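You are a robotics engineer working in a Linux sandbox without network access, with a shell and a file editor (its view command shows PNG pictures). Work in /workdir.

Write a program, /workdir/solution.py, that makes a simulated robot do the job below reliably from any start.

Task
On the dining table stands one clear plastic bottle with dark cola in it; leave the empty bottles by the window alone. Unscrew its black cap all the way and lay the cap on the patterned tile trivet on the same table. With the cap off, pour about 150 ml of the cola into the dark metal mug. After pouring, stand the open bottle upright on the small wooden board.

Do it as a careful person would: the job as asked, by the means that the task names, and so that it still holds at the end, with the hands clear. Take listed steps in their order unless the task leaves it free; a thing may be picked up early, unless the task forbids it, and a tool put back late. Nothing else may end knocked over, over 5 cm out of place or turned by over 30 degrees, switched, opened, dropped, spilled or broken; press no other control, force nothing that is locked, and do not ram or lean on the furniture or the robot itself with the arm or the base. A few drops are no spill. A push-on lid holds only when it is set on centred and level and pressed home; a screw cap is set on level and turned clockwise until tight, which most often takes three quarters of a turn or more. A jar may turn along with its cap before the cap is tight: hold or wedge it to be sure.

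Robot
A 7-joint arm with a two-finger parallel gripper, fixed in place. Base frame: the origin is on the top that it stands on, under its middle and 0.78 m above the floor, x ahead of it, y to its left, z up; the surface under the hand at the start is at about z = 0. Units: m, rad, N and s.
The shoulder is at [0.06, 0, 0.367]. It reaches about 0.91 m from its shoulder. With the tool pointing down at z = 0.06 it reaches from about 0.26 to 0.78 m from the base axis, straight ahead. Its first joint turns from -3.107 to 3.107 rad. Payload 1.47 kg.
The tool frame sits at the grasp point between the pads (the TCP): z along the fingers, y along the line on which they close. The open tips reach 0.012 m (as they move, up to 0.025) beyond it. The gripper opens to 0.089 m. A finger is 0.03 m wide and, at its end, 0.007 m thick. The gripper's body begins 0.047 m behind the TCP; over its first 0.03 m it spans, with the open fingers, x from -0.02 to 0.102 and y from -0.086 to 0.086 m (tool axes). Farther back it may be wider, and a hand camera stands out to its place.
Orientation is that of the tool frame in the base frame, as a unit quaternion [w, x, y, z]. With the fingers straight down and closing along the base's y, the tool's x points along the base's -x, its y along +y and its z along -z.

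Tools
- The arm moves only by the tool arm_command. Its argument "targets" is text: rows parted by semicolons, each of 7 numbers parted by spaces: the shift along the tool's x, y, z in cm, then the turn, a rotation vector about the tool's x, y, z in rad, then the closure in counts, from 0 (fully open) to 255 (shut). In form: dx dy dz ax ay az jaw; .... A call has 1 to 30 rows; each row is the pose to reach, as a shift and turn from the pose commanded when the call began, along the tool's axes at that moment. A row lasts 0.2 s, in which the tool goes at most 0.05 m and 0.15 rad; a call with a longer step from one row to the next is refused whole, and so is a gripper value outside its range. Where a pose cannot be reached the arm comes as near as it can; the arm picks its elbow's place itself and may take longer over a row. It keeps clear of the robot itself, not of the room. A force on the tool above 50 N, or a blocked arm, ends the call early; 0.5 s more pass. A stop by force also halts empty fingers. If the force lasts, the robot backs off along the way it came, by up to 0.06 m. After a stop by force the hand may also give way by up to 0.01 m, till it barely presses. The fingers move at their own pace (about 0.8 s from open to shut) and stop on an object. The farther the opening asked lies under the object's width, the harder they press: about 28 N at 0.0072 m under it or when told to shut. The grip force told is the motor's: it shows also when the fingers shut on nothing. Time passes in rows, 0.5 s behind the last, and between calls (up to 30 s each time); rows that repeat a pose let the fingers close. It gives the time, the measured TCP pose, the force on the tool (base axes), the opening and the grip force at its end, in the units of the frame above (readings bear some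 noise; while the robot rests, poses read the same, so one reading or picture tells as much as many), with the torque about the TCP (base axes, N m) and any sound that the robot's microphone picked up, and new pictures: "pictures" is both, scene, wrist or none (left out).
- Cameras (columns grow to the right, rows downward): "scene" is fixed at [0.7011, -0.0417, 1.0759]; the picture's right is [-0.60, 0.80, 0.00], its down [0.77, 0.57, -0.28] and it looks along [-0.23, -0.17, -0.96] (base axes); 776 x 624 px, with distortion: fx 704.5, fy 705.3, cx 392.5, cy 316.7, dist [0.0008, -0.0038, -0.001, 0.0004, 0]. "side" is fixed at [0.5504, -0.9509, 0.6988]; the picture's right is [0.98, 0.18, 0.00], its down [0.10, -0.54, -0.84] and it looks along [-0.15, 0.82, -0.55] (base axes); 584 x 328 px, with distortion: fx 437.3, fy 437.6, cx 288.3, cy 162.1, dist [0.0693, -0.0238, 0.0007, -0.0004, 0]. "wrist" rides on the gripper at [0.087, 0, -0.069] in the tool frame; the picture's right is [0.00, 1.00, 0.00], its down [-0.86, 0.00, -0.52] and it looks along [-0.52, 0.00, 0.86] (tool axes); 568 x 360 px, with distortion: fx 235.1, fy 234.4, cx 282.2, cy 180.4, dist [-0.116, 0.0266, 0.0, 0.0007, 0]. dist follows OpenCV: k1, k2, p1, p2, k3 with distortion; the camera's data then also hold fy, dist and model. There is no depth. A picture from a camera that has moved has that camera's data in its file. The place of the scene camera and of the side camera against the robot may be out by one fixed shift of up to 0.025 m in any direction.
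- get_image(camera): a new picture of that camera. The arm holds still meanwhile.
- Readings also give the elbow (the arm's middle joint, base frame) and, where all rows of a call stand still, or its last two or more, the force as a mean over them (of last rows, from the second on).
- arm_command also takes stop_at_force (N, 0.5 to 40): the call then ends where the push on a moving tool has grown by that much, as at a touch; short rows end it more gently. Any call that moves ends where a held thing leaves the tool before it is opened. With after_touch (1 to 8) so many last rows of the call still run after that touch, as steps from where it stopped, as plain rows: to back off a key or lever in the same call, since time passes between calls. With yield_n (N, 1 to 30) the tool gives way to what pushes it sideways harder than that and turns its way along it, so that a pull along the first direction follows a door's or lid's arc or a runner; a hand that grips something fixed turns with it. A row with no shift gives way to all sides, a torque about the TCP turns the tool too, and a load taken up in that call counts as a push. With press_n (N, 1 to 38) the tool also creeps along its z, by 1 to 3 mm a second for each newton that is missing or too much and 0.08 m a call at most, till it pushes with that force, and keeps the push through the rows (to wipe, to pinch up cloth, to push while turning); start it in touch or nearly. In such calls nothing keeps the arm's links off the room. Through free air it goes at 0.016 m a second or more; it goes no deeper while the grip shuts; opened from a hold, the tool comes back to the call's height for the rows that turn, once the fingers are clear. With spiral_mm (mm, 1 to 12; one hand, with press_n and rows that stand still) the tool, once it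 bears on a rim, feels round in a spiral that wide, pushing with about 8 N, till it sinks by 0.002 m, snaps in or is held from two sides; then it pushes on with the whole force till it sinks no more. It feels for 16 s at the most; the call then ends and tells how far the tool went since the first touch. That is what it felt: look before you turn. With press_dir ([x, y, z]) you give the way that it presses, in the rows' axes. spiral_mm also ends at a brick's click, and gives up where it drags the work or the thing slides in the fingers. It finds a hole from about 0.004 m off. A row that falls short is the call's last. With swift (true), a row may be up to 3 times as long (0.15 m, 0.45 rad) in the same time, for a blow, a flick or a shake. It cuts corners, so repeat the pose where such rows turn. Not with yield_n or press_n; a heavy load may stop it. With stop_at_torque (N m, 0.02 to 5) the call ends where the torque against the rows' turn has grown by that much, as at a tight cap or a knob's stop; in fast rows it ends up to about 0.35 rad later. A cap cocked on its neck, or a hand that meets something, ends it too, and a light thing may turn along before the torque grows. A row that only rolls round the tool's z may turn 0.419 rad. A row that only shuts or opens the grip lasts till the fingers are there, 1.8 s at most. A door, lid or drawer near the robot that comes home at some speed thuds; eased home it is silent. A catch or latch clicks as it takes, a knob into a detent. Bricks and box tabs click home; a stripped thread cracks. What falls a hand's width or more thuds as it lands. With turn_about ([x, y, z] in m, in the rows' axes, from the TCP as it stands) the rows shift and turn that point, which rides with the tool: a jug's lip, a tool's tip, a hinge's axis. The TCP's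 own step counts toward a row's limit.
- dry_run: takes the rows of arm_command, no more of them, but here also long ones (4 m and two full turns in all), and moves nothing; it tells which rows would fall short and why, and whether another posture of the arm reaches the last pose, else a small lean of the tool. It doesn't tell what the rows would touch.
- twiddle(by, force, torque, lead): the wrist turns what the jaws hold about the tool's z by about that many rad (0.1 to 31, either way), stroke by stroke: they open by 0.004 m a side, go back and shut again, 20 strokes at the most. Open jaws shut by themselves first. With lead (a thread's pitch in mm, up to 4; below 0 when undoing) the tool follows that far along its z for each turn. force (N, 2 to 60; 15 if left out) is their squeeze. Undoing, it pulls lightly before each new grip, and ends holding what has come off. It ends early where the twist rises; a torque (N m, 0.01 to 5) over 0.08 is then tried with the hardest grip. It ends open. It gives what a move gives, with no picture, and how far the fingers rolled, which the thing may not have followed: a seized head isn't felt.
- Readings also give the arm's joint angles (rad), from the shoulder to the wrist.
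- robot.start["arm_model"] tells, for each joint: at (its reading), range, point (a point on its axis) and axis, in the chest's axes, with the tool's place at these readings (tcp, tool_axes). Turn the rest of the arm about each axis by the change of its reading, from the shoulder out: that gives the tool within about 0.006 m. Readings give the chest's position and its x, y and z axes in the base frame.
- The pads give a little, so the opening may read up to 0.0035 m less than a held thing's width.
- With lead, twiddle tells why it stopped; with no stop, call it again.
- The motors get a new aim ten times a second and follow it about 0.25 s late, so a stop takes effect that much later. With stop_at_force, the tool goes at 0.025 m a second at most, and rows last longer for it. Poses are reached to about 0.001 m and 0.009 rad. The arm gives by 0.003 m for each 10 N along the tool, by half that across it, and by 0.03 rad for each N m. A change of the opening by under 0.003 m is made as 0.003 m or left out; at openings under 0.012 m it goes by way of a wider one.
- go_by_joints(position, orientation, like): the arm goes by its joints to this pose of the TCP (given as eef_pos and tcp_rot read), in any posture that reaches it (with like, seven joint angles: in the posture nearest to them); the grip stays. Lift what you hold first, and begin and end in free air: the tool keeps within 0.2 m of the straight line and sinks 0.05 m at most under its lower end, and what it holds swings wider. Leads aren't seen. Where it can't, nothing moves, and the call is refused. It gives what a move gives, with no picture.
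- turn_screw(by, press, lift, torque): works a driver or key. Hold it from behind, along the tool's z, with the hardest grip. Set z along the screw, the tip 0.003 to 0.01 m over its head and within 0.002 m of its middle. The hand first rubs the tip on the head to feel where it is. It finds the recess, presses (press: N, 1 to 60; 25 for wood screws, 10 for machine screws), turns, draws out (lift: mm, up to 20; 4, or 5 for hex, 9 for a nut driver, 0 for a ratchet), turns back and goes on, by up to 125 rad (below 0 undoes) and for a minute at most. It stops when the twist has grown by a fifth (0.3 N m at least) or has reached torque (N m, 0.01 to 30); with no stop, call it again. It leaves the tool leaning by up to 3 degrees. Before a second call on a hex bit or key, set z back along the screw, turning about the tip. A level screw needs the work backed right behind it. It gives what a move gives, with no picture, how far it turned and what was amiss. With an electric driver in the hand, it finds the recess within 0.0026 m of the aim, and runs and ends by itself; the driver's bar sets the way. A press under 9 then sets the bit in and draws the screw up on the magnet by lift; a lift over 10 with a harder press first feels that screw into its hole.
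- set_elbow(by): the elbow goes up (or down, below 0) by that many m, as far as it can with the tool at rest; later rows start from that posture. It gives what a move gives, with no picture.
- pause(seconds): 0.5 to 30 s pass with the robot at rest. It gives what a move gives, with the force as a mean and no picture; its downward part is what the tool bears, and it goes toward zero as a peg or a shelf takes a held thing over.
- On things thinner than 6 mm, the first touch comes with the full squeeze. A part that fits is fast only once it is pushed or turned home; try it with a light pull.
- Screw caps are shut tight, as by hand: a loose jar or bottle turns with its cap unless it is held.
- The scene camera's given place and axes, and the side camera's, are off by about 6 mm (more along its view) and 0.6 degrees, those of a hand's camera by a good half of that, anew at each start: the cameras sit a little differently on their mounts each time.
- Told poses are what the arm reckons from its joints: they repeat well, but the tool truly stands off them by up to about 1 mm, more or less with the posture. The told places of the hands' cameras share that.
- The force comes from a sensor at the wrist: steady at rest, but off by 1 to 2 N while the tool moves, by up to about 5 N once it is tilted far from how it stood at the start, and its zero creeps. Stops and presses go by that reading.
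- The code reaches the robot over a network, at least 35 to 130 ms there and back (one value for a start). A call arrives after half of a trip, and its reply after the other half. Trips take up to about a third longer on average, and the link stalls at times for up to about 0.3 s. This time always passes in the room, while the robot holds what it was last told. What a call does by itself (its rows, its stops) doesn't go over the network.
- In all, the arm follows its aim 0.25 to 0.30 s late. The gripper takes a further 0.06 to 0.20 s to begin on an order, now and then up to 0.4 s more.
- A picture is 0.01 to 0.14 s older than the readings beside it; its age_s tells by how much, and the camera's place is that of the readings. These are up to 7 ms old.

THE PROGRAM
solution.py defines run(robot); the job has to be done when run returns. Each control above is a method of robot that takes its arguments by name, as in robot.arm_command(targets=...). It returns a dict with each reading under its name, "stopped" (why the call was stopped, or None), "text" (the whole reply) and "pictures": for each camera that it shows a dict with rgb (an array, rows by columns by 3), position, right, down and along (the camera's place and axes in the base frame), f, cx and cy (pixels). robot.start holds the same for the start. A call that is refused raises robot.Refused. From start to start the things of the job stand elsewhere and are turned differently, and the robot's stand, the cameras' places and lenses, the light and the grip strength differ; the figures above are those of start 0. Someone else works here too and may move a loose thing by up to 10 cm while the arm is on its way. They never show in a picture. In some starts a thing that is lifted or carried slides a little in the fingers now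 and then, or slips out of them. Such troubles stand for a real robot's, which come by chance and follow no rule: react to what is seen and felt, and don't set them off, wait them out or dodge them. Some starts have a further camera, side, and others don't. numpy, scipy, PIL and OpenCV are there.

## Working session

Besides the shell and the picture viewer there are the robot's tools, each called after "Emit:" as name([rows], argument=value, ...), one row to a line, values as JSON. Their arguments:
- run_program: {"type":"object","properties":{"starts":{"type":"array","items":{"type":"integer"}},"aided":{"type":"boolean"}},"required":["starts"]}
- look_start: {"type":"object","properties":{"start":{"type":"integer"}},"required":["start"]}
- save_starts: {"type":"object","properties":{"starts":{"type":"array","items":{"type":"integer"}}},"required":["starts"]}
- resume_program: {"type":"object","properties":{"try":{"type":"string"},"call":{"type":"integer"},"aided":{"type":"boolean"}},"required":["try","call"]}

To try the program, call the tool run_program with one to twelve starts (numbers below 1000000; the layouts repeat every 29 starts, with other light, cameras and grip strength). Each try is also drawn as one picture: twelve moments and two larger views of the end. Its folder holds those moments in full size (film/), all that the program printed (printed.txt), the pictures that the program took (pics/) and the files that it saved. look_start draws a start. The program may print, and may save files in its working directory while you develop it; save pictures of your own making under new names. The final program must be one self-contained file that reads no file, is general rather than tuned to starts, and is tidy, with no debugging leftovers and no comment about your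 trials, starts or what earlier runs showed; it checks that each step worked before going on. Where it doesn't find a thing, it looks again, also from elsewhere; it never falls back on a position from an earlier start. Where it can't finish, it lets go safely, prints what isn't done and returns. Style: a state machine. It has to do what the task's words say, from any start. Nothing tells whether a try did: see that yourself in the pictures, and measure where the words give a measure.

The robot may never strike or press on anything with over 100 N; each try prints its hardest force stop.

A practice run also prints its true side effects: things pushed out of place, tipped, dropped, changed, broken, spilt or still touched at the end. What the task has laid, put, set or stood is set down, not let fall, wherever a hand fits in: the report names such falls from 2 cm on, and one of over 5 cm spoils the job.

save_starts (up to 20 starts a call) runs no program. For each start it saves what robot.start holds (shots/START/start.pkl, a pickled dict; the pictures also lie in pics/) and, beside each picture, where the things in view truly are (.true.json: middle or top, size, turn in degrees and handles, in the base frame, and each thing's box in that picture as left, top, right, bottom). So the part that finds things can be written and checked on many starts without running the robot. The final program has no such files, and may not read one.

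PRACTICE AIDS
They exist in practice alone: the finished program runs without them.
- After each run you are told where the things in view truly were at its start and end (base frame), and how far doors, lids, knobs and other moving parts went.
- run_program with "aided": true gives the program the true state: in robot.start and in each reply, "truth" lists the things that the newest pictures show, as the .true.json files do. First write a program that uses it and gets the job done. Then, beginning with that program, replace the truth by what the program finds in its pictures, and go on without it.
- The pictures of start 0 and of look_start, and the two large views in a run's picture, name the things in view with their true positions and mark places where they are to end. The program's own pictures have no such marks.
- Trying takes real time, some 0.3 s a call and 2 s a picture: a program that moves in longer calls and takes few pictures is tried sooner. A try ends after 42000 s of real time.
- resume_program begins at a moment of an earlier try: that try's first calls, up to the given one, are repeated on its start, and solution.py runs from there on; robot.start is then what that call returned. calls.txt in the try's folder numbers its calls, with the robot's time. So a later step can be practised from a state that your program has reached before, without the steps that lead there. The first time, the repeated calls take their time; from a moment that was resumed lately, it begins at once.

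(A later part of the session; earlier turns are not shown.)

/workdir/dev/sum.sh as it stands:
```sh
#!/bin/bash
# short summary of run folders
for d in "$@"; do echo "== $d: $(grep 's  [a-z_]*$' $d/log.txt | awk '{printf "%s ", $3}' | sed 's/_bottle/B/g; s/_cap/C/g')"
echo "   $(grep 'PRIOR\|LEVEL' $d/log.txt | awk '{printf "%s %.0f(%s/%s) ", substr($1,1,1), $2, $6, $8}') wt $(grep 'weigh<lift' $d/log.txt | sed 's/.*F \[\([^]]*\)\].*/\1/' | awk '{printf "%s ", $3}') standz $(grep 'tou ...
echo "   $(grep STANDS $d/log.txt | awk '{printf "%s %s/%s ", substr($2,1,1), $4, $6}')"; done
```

```bash
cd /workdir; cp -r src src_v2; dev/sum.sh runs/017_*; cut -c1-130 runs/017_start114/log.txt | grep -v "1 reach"
```

```text
== runs/017_start106: survey gripC loosenC unscrewC layC back_off survey gripB liftB carryB pour carryB standB survey 
   L 737(0.92/0.58) P 737(/) L 597(0.73/0.21)  wt -9.04 -8.98  standz 0.147 weight:146 level:140  MISS: 
   m 1.00/0.74 b 1.00/0.89 m 0.59/0.53 m 0.15/0.95 m 0.59/0.55 b 1.00/0.91 m 0.82/0.77 b 0.65/0.83 
== runs/017_start107: survey gripC loosenC unscrewC layC back_off survey gripB liftB carryB pour carryB standB survey 
   L 625(0.87/0.40) P 625(/) L 452(0.95/0.38)  wt -7.07 -6.98  standz 0.1469 weight:150 level:173  MISS: 
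   m 1.00/0.90 b 1.00/0.89 m 0.00/0.04 m 0.86/0.92 m 0.00/0.02 b 0.82/0.87 m 1.00/0.87 b 0.61/0.89 
== runs/017_start108: survey gripC loosenC unscrewC layC back_off survey gripB liftB carryB pour carryB standB survey 
   L 719(0.93/0.47) P 719(/) L 582(0.61/0.33)  wt -9.01 -9.02  standz 0.1533 weight:143 level:136  MISS: 
   m 1.00/0.77 b 1.00/0.88 m 0.00/0.00 m 0.43/0.71 m 0.00/0.00 b 1.00/0.88 m 1.00/0.77 b 0.32/0.90 
== runs/017_start109: survey gripC loosenC unscrewC layC back_off survey gripB liftB carryB pour carryB standB survey 
   L 743(0.91/0.53) P 743(/) L 604(0.90/0.36)  wt -9.22 -9.11  standz 0.1464 weight:151 level:139  MISS: board board board 
   m 1.00/0.73 b 1.00/0.89 m 0.00/0.00 m 0.71/0.81 m 0.00/0.00 b 0.55/0.83 m 1.00/0.67 b 0.43/0.91 
== runs/017_start110: survey gripC loosenC unscrewC layC back_off survey gripB liftB carryB pour carryB standB survey 
   L 625(0.91/0.31) P 625(/) L 458(0.73/0.58)  wt -7.91 -7.8  standz 0.1467 weight:149 level:168  MISS: 
   m 1.00/0.92 b 1.00/0.88 m 0.54/0.64 m 0.57/0.90 m 0.56/0.62 b 1.00/0.88 m 1.00/0.87 b 0.50/0.88 
== runs/017_start111: survey gripC loosenC unscrewC layC back_off survey gripB liftB carryB pour carryB standB survey 
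   L 716(0.83/0.34) P 716(/) L 561(0.96/0.41)  wt -8.86 -8.95  standz 0.1601 weight:149 level:155  MISS: 
   m 1.00/0.87 b 1.00/0.88 m 0.43/0.87 m 0.92/0.90 m 0.45/0.86 b 0.75/0.88 m 1.00/0.90 b 0.70/0.89 
== runs/017_start112: survey gripC loosenC unscrewC layC back_off survey gripB liftB carryB pour carryB standB survey 
   L 567(0.94/0.34) P 567(/) L 418(0.84/0.32)  wt -7.23 -7.3  standz 0.1472 weight:151 level:149  MISS: 
   m 1.00/0.86 b 1.00/0.88 m 0.00/0.08 m 0.51/0.83 m 0.00/0.13 b 1.00/0.88 m 1.00/0.87 b 0.07/0.88 
== runs/017_start113: survey gripC loosenC unscrewC layC back_off survey gripB liftB carryB pour carryB standB survey 
   L 783(0.89/0.57) P 783(/) L 641(0.92/0.41)  wt -9.39 -9.55  standz 0.1476 weight:149 level:142  MISS: 
   m 1.00/0.87 b 1.00/0.89 m 0.00/0.05 m 0.62/0.86 m 0.00/0.07 b 0.64/0.89 m 1.00/0.78 b 0.61/0.90 
== runs/017_start114: survey 
    wt  standz   MISS: trivet trivet trivet trivet 
   
== runs/017_start115: survey gripC loosenC unscrewC layC back_off survey gripB liftB carryB pour carryB standB survey 
   L 598(0.90/0.36) P 598(/) L 438(0.87/0.33)  wt -7.87 -7.54  standz 0.1496 weight:150 level:161  MISS: 
   m 1.00/0.81 b 1.00/0.88 m 0.00/0.00 m 0.66/0.91 m 0.00/0.00 b 0.86/0.87 m 1.00/0.74 b 0.50/0.89 
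== runs/017_start116: survey gripC loosenC unscrewC layC back_off survey gripB liftB carryB pour carryB standB survey 
   L 654(0.92/0.45) P 654(/) L 507(0.88/0.41)  wt -7.97 -7.56  standz 0.1471 weight:148 level:148  MISS: 
   m 1.00/0.88 b 1.00/0.89 m 0.28/0.83 m 0.84/0.89 m 0.28/0.81 b 0.75/0.89 m 1.00/0.88 b 0.61/0.90 
== runs/017_start117: survey gripC loosenC loosenC unscrewC layC back_off survey gripB liftB carryB pour carryB standB survey 
   L 756(0.94/0.64) P 756(/) L 607(0.95/0.42)  wt -9.41 -9.25  standz 0.1553 weight:150 level:149  MISS: 
   m 1.00/0.75 b 1.00/0.88 m 0.00/0.00 m 0.69/0.76 m 0.00/0.01 b 0.71/0.86 m 1.00/0.71 b 0.83/0.89 
   . 0.0 __init__<__init__ [0.199  0.3466 0.4804] F [0. 0. 0.] M [0.0, 0.0, 0.0] w 0.0888 0.0 q [ 1.03 -0.34  0.12  1.94  0.04  1.
   0.0 s  survey
   . 6.2 swing<hover<look_for<survey [0.1617 0.3455 0.4999] F [-0.2  0.5  0.2] M [-0.09, -0.03, -0.01] w 0.0888 0.0 q [ 1.21 -0.37
   . 8.0 swing<hover<look_for<survey [0.3394 0.2271 0.5004] F [ 0.1 -0.1 -0.3] M [0.0, 0.01, 0.01] w 0.0888 0.0 q [ 0.64 -0.37  0.
   . 10.6 swing<hover<look_for<survey [0.4191 0.0316 0.4998] F [-0.4  0.2  0.1] M [-0.03, -0.08, 0.01] w 0.0888 0.0 q [ 0.06 -0.37
      find bottle 3 reach 0.6 [0.6937 0.0582 0.    ] 0.68 d=0.433 
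      find mug 3 reach 0.6 [0.5726 0.3223 0.    ] 0.81 d=0.227 
      find board 3 reach 0.6 [0.3939 0.3836 0.7854] 0.86 d=0.084 
      find trivet 3 reach 0.6 [0.3267 0.0012 0.1833] 0.53 d=0.314 MISS
   . 25.8 swing<hover<look_for<survey [0.0091 0.4576 0.4999] F [-0.3  0.  -0.1] M [-0.02, -0.05, 0.01] w 0.0888 0.0 q [ 1.6  -0.03
   . 28.3 swing<hover<look_for<survey [0.2747 0.4071 0.5006] F [-0.1  0.1 -0.3] M [-0.02, -0.03, 0.0] w 0.0888 0.1 q [ 1.25 -0.03 
   . 30.2 swing<hover<look_for<survey [0.4674 0.2138 0.4998] F [-0.3 -0.2 -0.3] M [0.02, -0.05, 0.0] w 0.0888 0.0 q [ 0.91 -0.03 -
      find trivet 3 reach 0.6 [0.5339 0.3232 0.5323] 0.29 d=0.189 MISS
   . 37.2 swing<hover<look_for<survey [0.3524 0.3554 0.4998] F [-0.4  0.1  0.3] M [-0.02, -0.05, -0.01] w 0.0888 0.1 q [ 1.07 -0.0
   . 39.9 swing<hover<look_for<survey [0.502  0.1296 0.5002] F [-0.4 -0.1  0. ] M [0.02, -0.05, 0.0] w 0.0888 0.1 q [ 0.73 -0.03 -
   . 42.3 swing<hover<look_for<survey [ 0.4973 -0.1431  0.5002] F [0.4 0.1 0.7] M [-0.03, 0.06, 0.0] w 0.0888 0.1 q [-0.23 -0.03 -
      find trivet 3 reach 0.6 [0.3823 0.0086 0.1309] 0.35 d=0.308 MISS
   . 48.9 swing<hover<look_for<survey [0.1001 0.2972 0.4993] F [-0.1 -0.1 -0.2] M [0.02, -0.02, 0.01] w 0.0888 0.2 q [ 1.35 -0.56 
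   . 50.6 swing<hover<look_for<survey [0.2621 0.2221 0.5001] F [-0.2 -0.1  0.1] M [0.02, -0.03, 0.0] w 0.0888 0.1 q [ 0.79 -0.56  
   . 52.5 swing<hover<look_for<survey [0.3518 0.0695 0.4998] F [-0.2  0.  -0.1] M [-0.01, -0.02, 0.01] w 0.0888 0.1 q [ 0.19 -0.56
      find trivet 3 reach 0.6 [ 0.326  -0.0002  0.096 ] 0.64 d=0.315 MISS
Giving up: cannot find the trivet
Not done: unscrew the cap, lay the cap on the trivet, pour 150 ml into the mug (0 ml are in it), stand the bottle on the board
```

View /workdir/runs/017_start114/film.png

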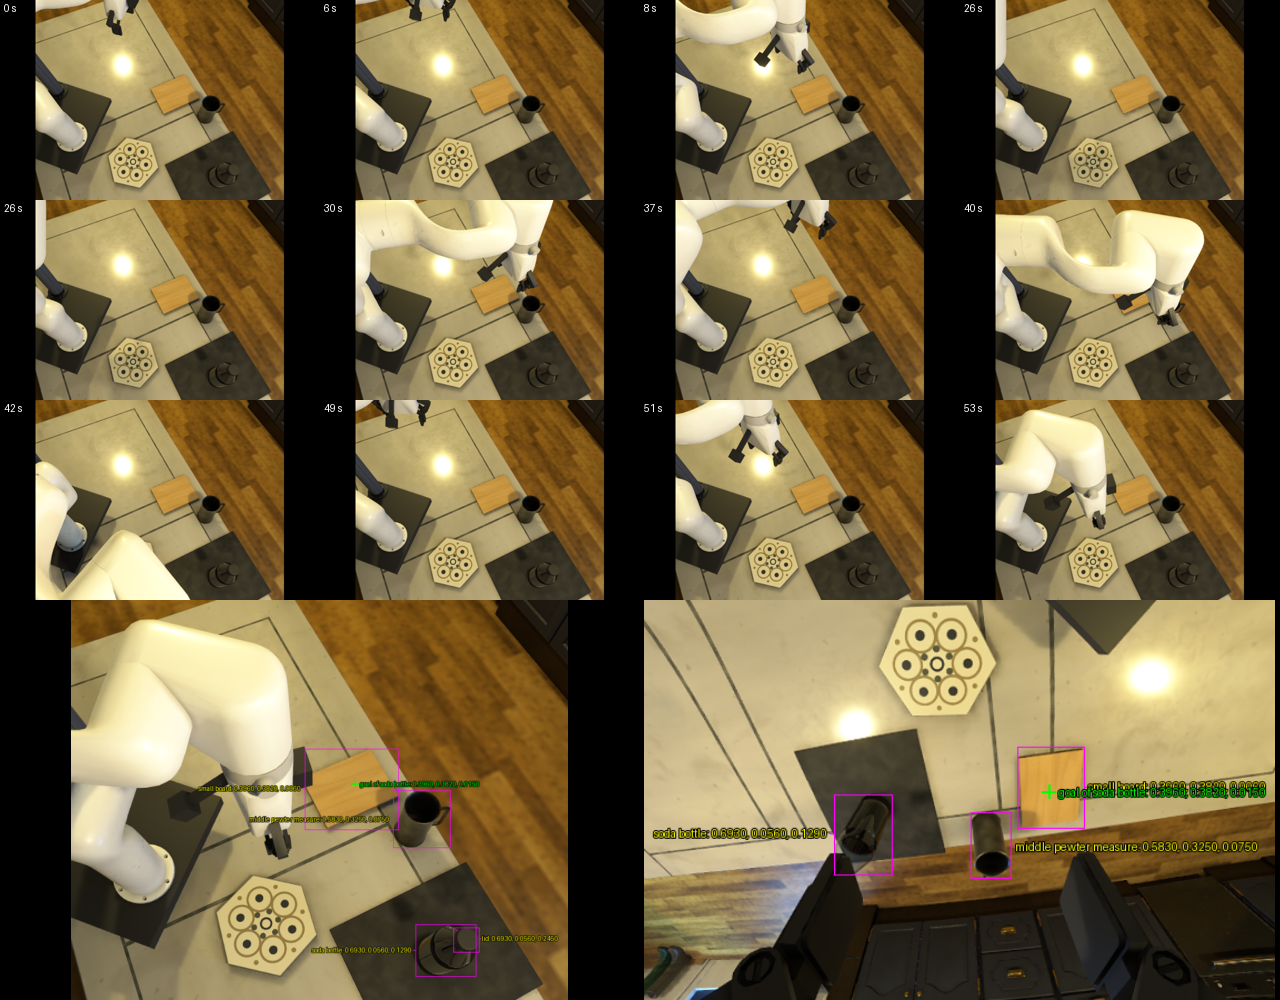

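```bash
cd /workdir; ls; wc -l src/*.py; cat dev/build.sh
```

```text
dev
pics
runs
shots
solution.py
src
src_v1
src_v2
start0
view
   60 src/00_head.py
  120 src/10_kin.py
  121 src/20_hand.py
   59 src/30_view.py
  145 src/40_things.py
  110 src/50_plan.py
   65 src/55_flow.py
  396 src/60_job.py
 1076 total
#!/bin/bash
cd /workdir; cat src/*.py > solution.py; for f in "$@"; do cat dev/$f.py >> solution.py; done; python3 -c "import ast;ast.parse(open('solution.py').read())"
```

```bash
cd /workdir; cat src/00_head.py src/10_kin.py src/20_hand.py
```

```text
"""Unscrews a cola bottle, lays the cap on a trivet, pours 150 ml into a mug, stands the bottle on a board."""
import time
from collections import Counter, namedtuple

import cv2
import numpy as np
from scipy.spatial.transform import Rotation

# The things (m). Heights are above the table; the bottle stands on a thin mat.
BOTTLE_RADIUS, BOTTLE_HEIGHT, MAT_TOP = 0.04, 0.248, 0.005
CAP_RADIUS, CAP_HEIGHT, CAP_TOP = 0.019, 0.024, 0.257
MUG_RADIUS, MUG_TOP, HANDLE_REACH, HANDLE_TOP = 0.04, 0.151, 0.068, 0.13
BOARD_HALF, BOARD_TOP = (0.1, 0.075), 0.012
TRIVET_RADIUS, TRIVET_TOP = 0.1, 0.016
COLA_RADIUS, EMPTY_WEIGHT = 0.039, 1.45
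INSIDE = ([0.002, 0.155, 0.215], [COLA_RADIUS, COLA_RADIUS, 0.014])     # the bottle's inner radius by height
SHIFT_REACH = 0.14          # a thing that was moved is sought this far round its last place

# The arm.
OPEN, AJAR, SHUT = 0, 100, 255
TWIST = 0.4                 # turn of the downward tool from straight out; keeps the last joint off its end
STRETCHED, LEANED_BACK = 0.4, 0.9   # elbow and shoulder angles to stay away from
TOUCH = 5                   # N
LOOSE_TWIST = 0.2           # N m; a cap that turns with less is loose
OVER_BOTTLE, SAFE_HEIGHT = 0.305, 0.42
ARM_RADII = [0.1, 0.1, 0.09, 0.1, 0.1, 0.09, 0.07, 0.065, 0.065]
FOREARM = 6                 # the first of these spheres that can come near the table
HAND_SPHERES = np.array([   # x, y, z in the tool frame, radius
    [0, 0, -0.25, 0.055], [0, 0, -0.2, 0.048], [0, 0, -0.155, 0.048], [0, 0, -0.11, 0.048],
    [0, 0.045, -0.065, 0.042], [0, -0.045, -0.065, 0.042], [0, 0.055, -0.015, 0.028],
    [0, -0.055, -0.015, 0.028], [0.087, 0, -0.075, 0.025], [0.05, 0, -0.09, 0.02],
    [-0.04, 0, -0.09, 0.03]])
HELD_BODY = np.array([[0, 0, 0, 0.042], [0.047, 0, 0.012, 0.042], [0.093, 0, 0.022, 0.045]])
HELD_NECK = np.array([[-0.045, 0, -0.006, 0.04], [-0.095, 0, -0.016, 0.025]])
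NOTHING = np.zeros((0, 4))

# Holding the bottle and pouring.
GRASP_DIP, GRASP_HEIGHT, CARRY_HEIGHT = np.radians(12), 0.135, 0.34
STAND_OFF, LAST_LOOK = 0.18, 0.09   # distances from which the hand looks at the bottle
GRASP_SHORT = 0.004         # the TCP stays short of the bottle's axis, to keep the palm off it
LIP_HEIGHT = ([0, 20, 40, 55, 70, 80, 90], [0.453, 0.42, 0.35, 0.28, 0.212, 0.193, 0.183])   # by tilt in degrees
DRY_TILT, FULL_TILT, TILT_STEP = 55, 100, 3.5
DOSE, ENOUGH = 150, 130     # ml
ML_PER_NEWTON = 100
WEIR = 235000               # ml a second, over the square of the cola's head above the lip
LAST_HEAD = 0.005           # the head at which the pour is to end
NOISE_AT_REST, NOISE_OF_MOVE = 2.5, 25   # ml between two weighings
ROW_TIME, STOP_LAG = 0.2, 0.45          # s
MOVE_AGE, WEIGHING_AGE = 0.25, 0.62     # s by which a move's end and the weighed flow precede the reply

# Pictures.
FAINT_EDGE = 0.012          # slope of the log brightness, per pixel, that counts as half an edge
YAW_STEP = np.radians(10)
SURVEYS = [(0.0, 0.36), (0.4, 0.46), (-0.4, 0.46), (0.15, 0.3)]    # bearing and radius of the hand's rounds


class Stuck(Exception):
    """The job cannot go on."""


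# ------------------------------------------------------------------ geometry

UP = np.array([0.0, 0.0, 1.0])


def turn(vector):
    """Rotation matrix of a rotation vector."""
    return Rotation.from_rotvec(vector).as_matrix()


def turn_vector(matrix):
    return Rotation.from_matrix(matrix).as_rotvec()


def heading(angle):
    return np.array([np.cos(angle), np.sin(angle), 0.0])


def at_height(point, z):
    return np.array([point[0], point[1], z])


def apart(points, other):
    """Distance on the table."""
    return np.hypot(points[..., 0] - other[0], points[..., 1] - other[1])


def tool_down(angle):
    """Fingers straight down, the hand camera looking out along `angle`."""
    return turn(UP * angle) @ np.diag([-1.0, 1.0, -1.0])


def tool_sideways(angle):
    """Fingers along `angle` and a little downward, the hand camera underneath."""
    return tool_down(angle) @ turn([0.0, GRASP_DIP - np.pi / 2, 0.0])


def points_down(axes):
    return axes[2, 2] < -0.9


def between(start, end, step, step_turn):
    """Evenly spaced poses from behind `start` up to `end`."""
    (p0, r0), (p1, r1) = start, end
    swing = turn_vector(r0.T @ r1)
    n = int(np.ceil(max(np.linalg.norm(p1 - p0) / step, np.linalg.norm(swing) / step_turn, 1)))
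    return [(p0 + (p1 - p0) * k / n, r0 @ turn(swing * k / n)) for k in range(1, n + 1)]


class ArmModel:
    """Kinematics of the arm, for many postures at once."""

    def __init__(self, start):
        model, chest = start["arm_model"], np.array(start["chest position"])
        self.zero = np.array(model["at"])
        self.low, self.high = np.array(model["range"]).T
        self.points = np.array(model["point"]) + chest
        self.axes = np.array(model["axis"])
        self.axes /= np.linalg.norm(self.axes, axis=1, keepdims=True)
        self.tcp = np.array(model["tcp"]) + chest
        self.tool = np.array(model["tool_axes"]).T
        self.shoulder = self.points[0]
        self.skew = [np.cross(np.eye(3), axis) for axis in self.axes]

    def bearing(self, point):
        return np.arctan2(point[1] - self.shoulder[1], point[0] - self.shoulder[0])

    def radius(self, point):
        return np.hypot(point[0] - self.shoulder[0], point[1] - self.shoulder[1])

    def forward(self, q):
        """Tool places, tool axes, joint points and joint axes of the postures q (n x 7)."""
        rot, shift = np.tile(np.eye(3), (len(q), 1, 1)), np.zeros((len(q), 3))
        points, axes = [], []
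        for i, skew in enumerate(self.skew):
            points.append(rot @ self.points[i] + shift)
            axes.append(rot @ self.axes[i])
            angle = (q[:, i] - self.zero[i])[:, None, None]
            rot = rot @ (np.eye(3) + np.sin(angle) * skew + (1 - np.cos(angle)) * (skew @ skew))
            shift = points[-1] - rot @ self.points[i]
        return rot @ self.tcp + shift, rot @ self.tool, np.stack(points, 1), np.stack(axes, 1)

    def solve(self, q, places, turns, rounds):
        """The postures reached from q by least joint motion, and what they miss by."""
        for _ in range(rounds):
            tcp, tool, points, axes = self.forward(q)
            miss = np.hstack([places - tcp, 0.3 * turn_vector(turns @ tool.transpose(0, 2, 1))])
            jac = np.concatenate([np.cross(axes, tcp[:, None] - points), 0.3 * axes], 2)
            gram = jac.transpose(0, 2, 1) @ jac + 1e-4 * np.eye(6)
            step = (jac @ np.linalg.solve(gram, miss[..., None]))[..., 0]
            step /= np.maximum(1, np.abs(step).max(1, keepdims=True) / 0.3)
            q = np.clip(q + step, self.low, self.high)
        return q, np.linalg.norm(miss, axis=1)

    def room(self, q):
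        """How far (rad) each posture is from a joint's end, a stretched elbow or leaning far back."""
        return np.column_stack([q - self.low, self.high - q, q[:, 3] - STRETCHED, q[:, 1] + LEANED_BACK]).min(1)

    def downward(self, place, twist):
        """The posture with the tool at `place`, pointing down, turned by `twist` from straight out."""
        bearing = self.bearing(place)
        seed = [bearing, 0.4, 0.0, 1.5, 0.0, 1.2, np.pi - twist]
        return self.solve(np.array([seed]), place[None], tool_down(bearing + twist)[None], 30)[0][0]

    def sideways(self, place, axes, side):
        """The posture for a level tool that points to the left (side 1) or right (-1) of straight out."""
        seed = [self.bearing(place) - 0.1 * side, 0.1, 0.0, 2.0, 2.0 * side, 1.1, 0.7 * side]
        return self.solve(np.array([seed]), place[None], axes[None], 30)[0][0]

    def spheres(self, q, held):
        """Spheres that cover the arm, the hand and what it holds: their middles (n x k x 3) and radii."""
        tcp, tool, points, axes = self.forward(q)
        shoulder, elbow, wrist = points[:, 0], points[:, 3] - 0.06 * axes[:, 3], points[:, 4]
        links = [shoulder + share * (elbow - shoulder) for share in (0.0, 0.33, 0.66, 1.0)]
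        links += [elbow + share * (wrist - elbow) for share in (0.2, 0.4, 0.6, 0.8, 1.0)]
        riding = np.vstack([HAND_SPHERES, held])
        hand = tcp[:, None] + riding[:, :3] @ tool.transpose(0, 2, 1)
        return np.hstack([np.stack(links, 1), hand]), np.concatenate([ARM_RADII, riding[:, 3]])


# ------------------------------------------------------------------ the robot


class Hand:
    """The robot's controls, in absolute poses, with its latest readings."""

    def __init__(self, robot):
        self.robot = robot
        self.model = ArmModel(robot.start)
        self.jaw = OPEN
        self.zero = np.zeros(4)
        self.read(robot.start)

    def read(self, reply):
        w, x, y, z = reply["tcp_rot"]
        self.place = np.array(reply["eef_pos"])
        self.axes = Rotation.from_quat([x, y, z, w]).as_matrix()
        self.joints = np.array(reply["joint angles"])
        *force, self.twist = np.append(reply.get("mean force", reply["ft_force"]), reply["moment"][2]) - self.zero
        self.force = np.array(force)
        self.opening = reply["grip_width"]
        self.time = reply["time"]
        self.stopped = reply["stopped"]

    def follow(self, poses, **options):
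        """Goes through the poses, one row each. Tells whether it got to the end."""
        for first in range(0, len(poses), 30):
            rows = []
            for place, axes in poses[first:first + 30]:
                shift = 100 * self.axes.T @ (place - self.place)
                numbers = np.concatenate([shift, turn_vector(self.axes.T @ axes)])
                rows.append(" ".join(f"{n:.4f}" for n in numbers) + f" {self.jaw}")
            self.read(self.robot.arm_command(targets="; ".join(rows), pictures="none", **options))
            if self.stopped:
                return False
        return True

    def move(self, place=None, axes=None, step=0.03, rest=0, **options):
        """A straight move, `step` m a row at most, then `rest` rows still."""
        goal = (self.place if place is None else place, self.axes if axes is None else axes)
        return self.follow(between((self.place, self.axes), goal, step, 4 * step) + [goal] * rest, **options)

    def rise(self, height, step=0.03):
        return self.place[2] > height or self.move(at_height(self.place, height), step=step)

    def roll(self, angle, **options):
        """Turns the tool about its fingers; below 0 is the way that undoes a cap."""
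        angles = np.linspace(0, angle, int(np.ceil(abs(angle) / 0.4)) + 1)[1:]
        return self.follow([(self.place, self.axes @ turn(UP * each)) for each in angles], **options)

    def grip(self, jaw):
        self.jaw = jaw
        self.move()

    def holds(self, width):
        return self.jaw == SHUT and abs(self.opening - width) < 0.006

    def is_laden(self):
        return self.jaw == SHUT and self.opening > 0.012

    def tilt(self):
        """How far a bottle in the fingers leans, in degrees."""
        return np.degrees(np.arccos(np.clip(self.axes[2] @ tool_sideways(0)[2], -1, 1)))

    def upright(self):
        """The tool's present turn, with the fingers exactly down."""
        return tool_down(np.arctan2(-self.axes[1, 0], -self.axes[0, 0]))

    def swing(self, place, axes, like):
        """Goes to a pose by the joints, in the posture nearest to `like`."""
        x, y, z, w = Rotation.from_matrix(axes).as_quat().tolist()
        self.read(self.robot.go_by_joints(position=place.tolist(), orientation=[w, x, y, z], like=like.tolist()))
        if self.stopped:
            raise Stuck(f"the arm was stopped on its way ({self.stopped})")

    def hover(self, place, twist=TWIST):
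        self.swing(place, tool_down(self.model.bearing(place) + twist), self.model.downward(place, twist))

    def weigh(self, seconds=1.0):
        """The downward force on the tool at rest."""
        self.read(self.robot.pause(seconds=seconds))
        return -self.force[2]

    def tare(self):
        self.weigh()
        self.zero = self.zero + np.append(self.force, self.twist)
        self.force, self.twist = np.zeros(3), 0.0

    def touch_down(self, place, axes):
        """Sinks till it has met something twice at one height, gently near the pose where that is due."""
        if self.place[2] > place[2] + 0.01:
            self.move(place + 0.008 * UP, axes, step=0.005, stop_at_force=TOUCH)
        before = np.inf
        while not self.move(place - 0.02 * UP, axes, step=0.002, stop_at_force=TOUCH):
            if before - self.place[2] < 0.002:
                return True
            before = self.place[2]
        return False


class Eyes:
    """The two cameras that are used. `mount` corrects the hand camera's place, in the tool's axes."""

    def __init__(self, hand):
        self.hand = hand
        self.mount = np.zeros(3)

    def picture(self, camera):
        return self.hand.robot.get_image(camera=camera)["pictures"][camera]

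    def wrist(self):
        return View(self.picture("wrist"), self.hand.axes @ self.mount)

    def scene(self):
        view = View(self.picture("scene"))
        held = np.vstack([HELD_BODY, HELD_NECK]) if self.hand.jaw == SHUT else NOTHING
        middles, radii = self.hand.model.spheres(self.hand.joints[None], held)
        view.hide(middles[0], radii)
        return view
```

```bash
cd /workdir; cat src/30_view.py src/40_things.py
```

```text
# ------------------------------------------------------------------ pictures


class View:
    """One picture with its camera, whose told place is corrected by `shift`."""

    def __init__(self, picture, shift=0.0):
        self.origin = np.array(picture["position"], float) + shift
        self.axes = np.array([picture["right"], picture["down"], picture["along"]], float)
        self.focal = np.array([picture["f"], picture.get("fy", picture["f"])], np.float32)
        self.centre = np.array([picture["cx"], picture["cy"]], np.float32)
        self.lens = np.array(picture.get("dist", np.zeros(5)), float)
        rgb = np.log(cv2.GaussianBlur(np.asarray(picture["rgb"], np.float32), (0, 0), 0.9) + 10)
        self.light = rgb.mean(2)
        self.warmth = rgb[..., 0] - rgb[..., 1]
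        self.free = np.ones_like(self.light)
        down, right = np.gradient(rgb, axis=(0, 1))
        strength = (right ** 2 + down ** 2).mean(2) + FAINT_EDGE ** 2
        slant = np.dstack([(down ** 2 - right ** 2).mean(2), -2 * (right * down).mean(2)])
        self.edges = cv2.GaussianBlur(slant / strength[..., None], (0, 0), 0.8)

    def project(self, points):
        """Pixels of points (... x 3); points outside the lens's field get a pixel far outside."""
        local = ((points - self.origin) @ self.axes.T).astype(np.float32)
        depth = np.maximum(local[..., 2], 1e-3)
        x, y = local[..., 0] / depth, local[..., 1] / depth
        r2 = np.minimum(x * x + y * y, 4.0)
        k1, k2, p1, p2, k3 = self.lens.tolist()
        radial = 1 + r2 * (k1 + r2 * (k2 + r2 * k3))
        bent = np.stack([x * radial + 2 * p1 * x * y + p2 * (r2 + 2 * x * x),
                         y * radial + p1 * (r2 + 2 * y * y) + 2 * p2 * x * y], -1)
        return np.where(r2[..., None] < 4.0, bent * self.focal + self.centre, np.float32(-1e4))

    def sample(self, layer, points):
        """A layer's values at points (n x m x 3), and how free the sight of each is."""
        pixels = self.project(points)
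        return (cv2.remap(layer, pixels, None, cv2.INTER_LINEAR),
                cv2.remap(self.free, pixels, None, cv2.INTER_LINEAR))

    def trace(self, lines):
        """How well edges run along each piece of the lines (n x m x 3), and its free sight."""
        pixels = self.project(lines)
        middle = (pixels[:, 1:] + pixels[:, :-1]) / 2
        x, y = np.moveaxis(np.diff(pixels, axis=1), -1, 0)
        edge = cv2.remap(self.edges, middle, None, cv2.INTER_LINEAR)
        along = (edge[..., 0] * (x * x - y * y) + edge[..., 1] * 2 * x * y) / (x * x + y * y + 1e-6)
        return along, cv2.remap(self.free, middle, None, cv2.INTER_LINEAR)

    def contrast(self, layer, high, low, clear):
        """Whether the layer is higher at the points `high` than at `low`, and their free sight."""
        (first, free_first), (second, free_second) = self.sample(layer, high), self.sample(layer, low)
        return np.tanh((first - second) / clear), free_first * free_second

    def hide(self, middles, radii):
        """Marks what lies behind the spheres as out of sight."""
        depths = (middles - self.origin) @ self.axes[2]
        for pixel, radius, depth in zip(self.project(middles), radii, depths):
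            if depth > radius:
                cv2.circle(self.free, (int(pixel[0]), int(pixel[1])), int(self.focal[0] * radius / depth), 0, -1)


# ------------------------------------------------------------------ the things
# Each model gives, for many guesses (x, y, yaw) at once, the signs that a picture should show.


def around(guesses, radius, angles, z):
    """Points (n x m x 3) at `radius` and `angles` round each guess."""
    x = guesses[:, :1] + radius * np.cos(angles)
    y = guesses[:, 1:2] + radius * np.sin(angles)
    return np.stack(np.broadcast_arrays(x, y, z), -1)


def round_outline(view, guesses, rings, walls):
    """Edges of a round thing: arcs (radius, z, from, to; 0 faces the camera) and cone walls."""
    dx, dy = view.origin[0] - guesses[:, :1], view.origin[1] - guesses[:, 1:2]
    facing, distance = np.arctan2(dy, dx), np.hypot(dx, dy) + 1e-6
    signs = []
    for radius, z, first, last in rings:
        angles = np.radians(np.arange(first, last + 1, 15))
        signs.append(view.trace(around(guesses, radius, facing + angles, z)))
    for (r0, z0), (r1, z1), pieces in walls:
        apex = r0 + (r1 - r0) / (z1 - z0) * (view.origin[2] - z0)
        aside = np.arccos(np.clip(apex / distance, -1, 1))
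        radii, heights = np.linspace(r0, r1, pieces + 1), np.linspace(z0, z1, pieces + 1)
        signs += [view.trace(around(guesses, radii, facing + side * aside, heights)) for side in (-1, 1)]
    return signs


def dark_disc(view, guesses, inner, outer, z, clear):
    angles = np.radians(np.arange(0, 360, 15))
    return [view.contrast(view.light, around(guesses, outer, angles, z), around(guesses, inner, angles, z), clear)]


def bottle_signs(view, guesses):
    foot, shoulder, collar = (BOTTLE_RADIUS, MAT_TOP), (BOTTLE_RADIUS, 0.177), (CAP_RADIUS, CAP_TOP - CAP_HEIGHT)
    return round_outline(view, guesses, [(*foot, -75, 75), (*shoulder, 60, 300), (*collar, -90, 90)],
                         [(foot, shoulder, 12), (shoulder, collar, 4)])


def capped_signs(view, guesses):
    skirt, top = (CAP_RADIUS, CAP_TOP - CAP_HEIGHT), (CAP_RADIUS, CAP_TOP)
    return bottle_signs(view, guesses) + round_outline(view, guesses, [(*top, 0, 360)], [(skirt, top, 3)])


def cap_signs(view, guesses):
    return dark_disc(view, guesses, 0.014, 0.027, TRIVET_TOP + CAP_HEIGHT / 2, 0.4)


def level_signs(view, guesses):
    """The cola's edge on the bottle's near wall; here a guess is (x, y, height)."""
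    facing = np.arctan2(view.origin[1] - guesses[:, 1:2], view.origin[0] - guesses[:, :1])

    def arc(above):
        return around(guesses, COLA_RADIUS, facing + np.radians(np.arange(-55, 56, 5)), guesses[:, 2:] + above)

    return [view.trace(arc(0))] + [view.contrast(view.light, arc(gap), arc(-gap), 0.4) for gap in (0.002, 0.008)]


def mug_signs(view, guesses):
    foot, rim = (MUG_RADIUS, 0.0), (MUG_RADIUS, MUG_TOP)
    return (dark_disc(view, guesses, 0.028, 0.047, MUG_TOP, 0.5)
            + round_outline(view, guesses, [(*rim, 0, 360), (*foot, -75, 75)], [(foot, rim, 8)]))


def trivet_signs(view, guesses):
    angles = guesses[:, 2:] + np.radians(np.arange(0, 360, 60))

    def ring(radius, turned):
        return around(guesses, radius, angles + np.radians(turned), TRIVET_TOP)

    pairs = [(ring(0.075, 0), ring(0.059, 0)), (ring(0.043, 0), ring(0.059, 0)),
             (ring(0.061, 16), ring(0.059, 0)), (ring(0.061, -16), ring(0.059, 0)),
             (ring(0.043, 0), ring(0.027, 30)), (ring(0.097, 0), ring(0.084, 0))]
    return [view.contrast(view.light, high, low, 0.3) for high, low in pairs]


def board_signs(view, guesses):
    steps = np.linspace(-0.85, 0.85, 7)
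    rim = np.concatenate([1 + 1j * steps, -1 + 1j * steps, steps + 1j, steps - 1j])

    def frame(margin):
        spots = rim.real * (BOARD_HALF[0] + margin) + 1j * rim.imag * (BOARD_HALF[1] + margin)
        return around(guesses, np.abs(spots), guesses[:, 2:] + np.angle(spots), BOARD_TOP)

    return [view.contrast(view.warmth, frame(-0.008), frame(0.008), 0.12)]


def match(signs, views, guesses, least=0.7):
    """The share of a thing's signs in sight (counted as at least `least` of all) that the views bear out."""
    total, seen = np.zeros(len(guesses)), np.zeros(len(guesses))
    for first in range(0, len(guesses), 4000):
        part = slice(first, first + 4000)
        for view in views:
            found, free = (np.hstack(each) for each in zip(*signs(view, guesses[part])))
            total[part] += (found * free).mean(1)
            seen[part] += free.mean(1)
    return total / np.maximum(seen, least * len(views))


def grid(xs, ys, yaws):
    return np.stack(np.meshgrid(xs, ys, yaws), -1).reshape(-1, 3)


def share_in_sight(thing, view, spot):
    return np.hstack([free for _, free in thing.signs(view, spot[None])]).mean()


def stands_at(thing, view, spot):
    """Whether what is in sight of the thing, even if it is little, shows it at the spot."""
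    nudges = np.linspace(-0.006, 0.006, 7)
    return match(thing.signs, [view], spot + grid(nudges, nudges, [0.0]), least=0.1).max() > thing.sure


def find(thing, views, near, reach, taken=None):
    """The thing's (x, y, yaw) within `reach` of `near` and off the place `taken`, or None."""
    span = np.arange(-reach, reach, thing.step)
    yaws = np.arange(0, thing.period, YAW_STEP) if thing.period else [0.0]
    guesses = grid(near[0] + span, near[1] + span, yaws)
    guesses = guesses[apart(guesses, near) <= reach]
    if taken is not None:
        guesses = guesses[apart(guesses, taken) > 2 * BOTTLE_RADIUS]
    for share in (0.5, 0.2, 0.05, 0.0):
        scores = match(thing.signs, views, guesses)
        best, nudges = guesses[scores.argmax()], share * np.arange(-3, 4)
        guesses = best + grid(thing.step * nudges, thing.step * nudges, YAW_STEP * nudges if thing.period else [0.0])
    return best if scores.max() >= thing.sure else None


def cola_seen(view, bottle, floor):
    """The ml of cola in the bottle that stands on the height `floor`, or None if its level is not clear."""
    levels = np.arange(0.04, 0.17, 0.0003)
    scores = match(level_signs, [view], grid(bottle[0], bottle[1], floor + levels))
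    level = levels[scores.argmax()]
    clear = scores.max() > max(0.55, scores[np.abs(levels - level) > 0.005].max() + 0.1)
    return 1e6 * np.pi * COLA_RADIUS ** 2 * level if clear else None


Thing = namedtuple("Thing", "name signs sure step period")
CAPPED_BOTTLE = Thing("bottle", capped_signs, 0.33, 0.004, 0)
OPEN_BOTTLE = Thing("bottle", bottle_signs, 0.33, 0.004, 0)
CAP = Thing("cap", cap_signs, 0.72, 0.004, 0)
MUG = Thing("mug", mug_signs, 0.4, 0.005, 0)
TRIVET = Thing("trivet", trivet_signs, 0.65, 0.007, np.pi / 3)
BOARD = Thing("board", board_signs, 0.5, 0.012, np.pi)
```

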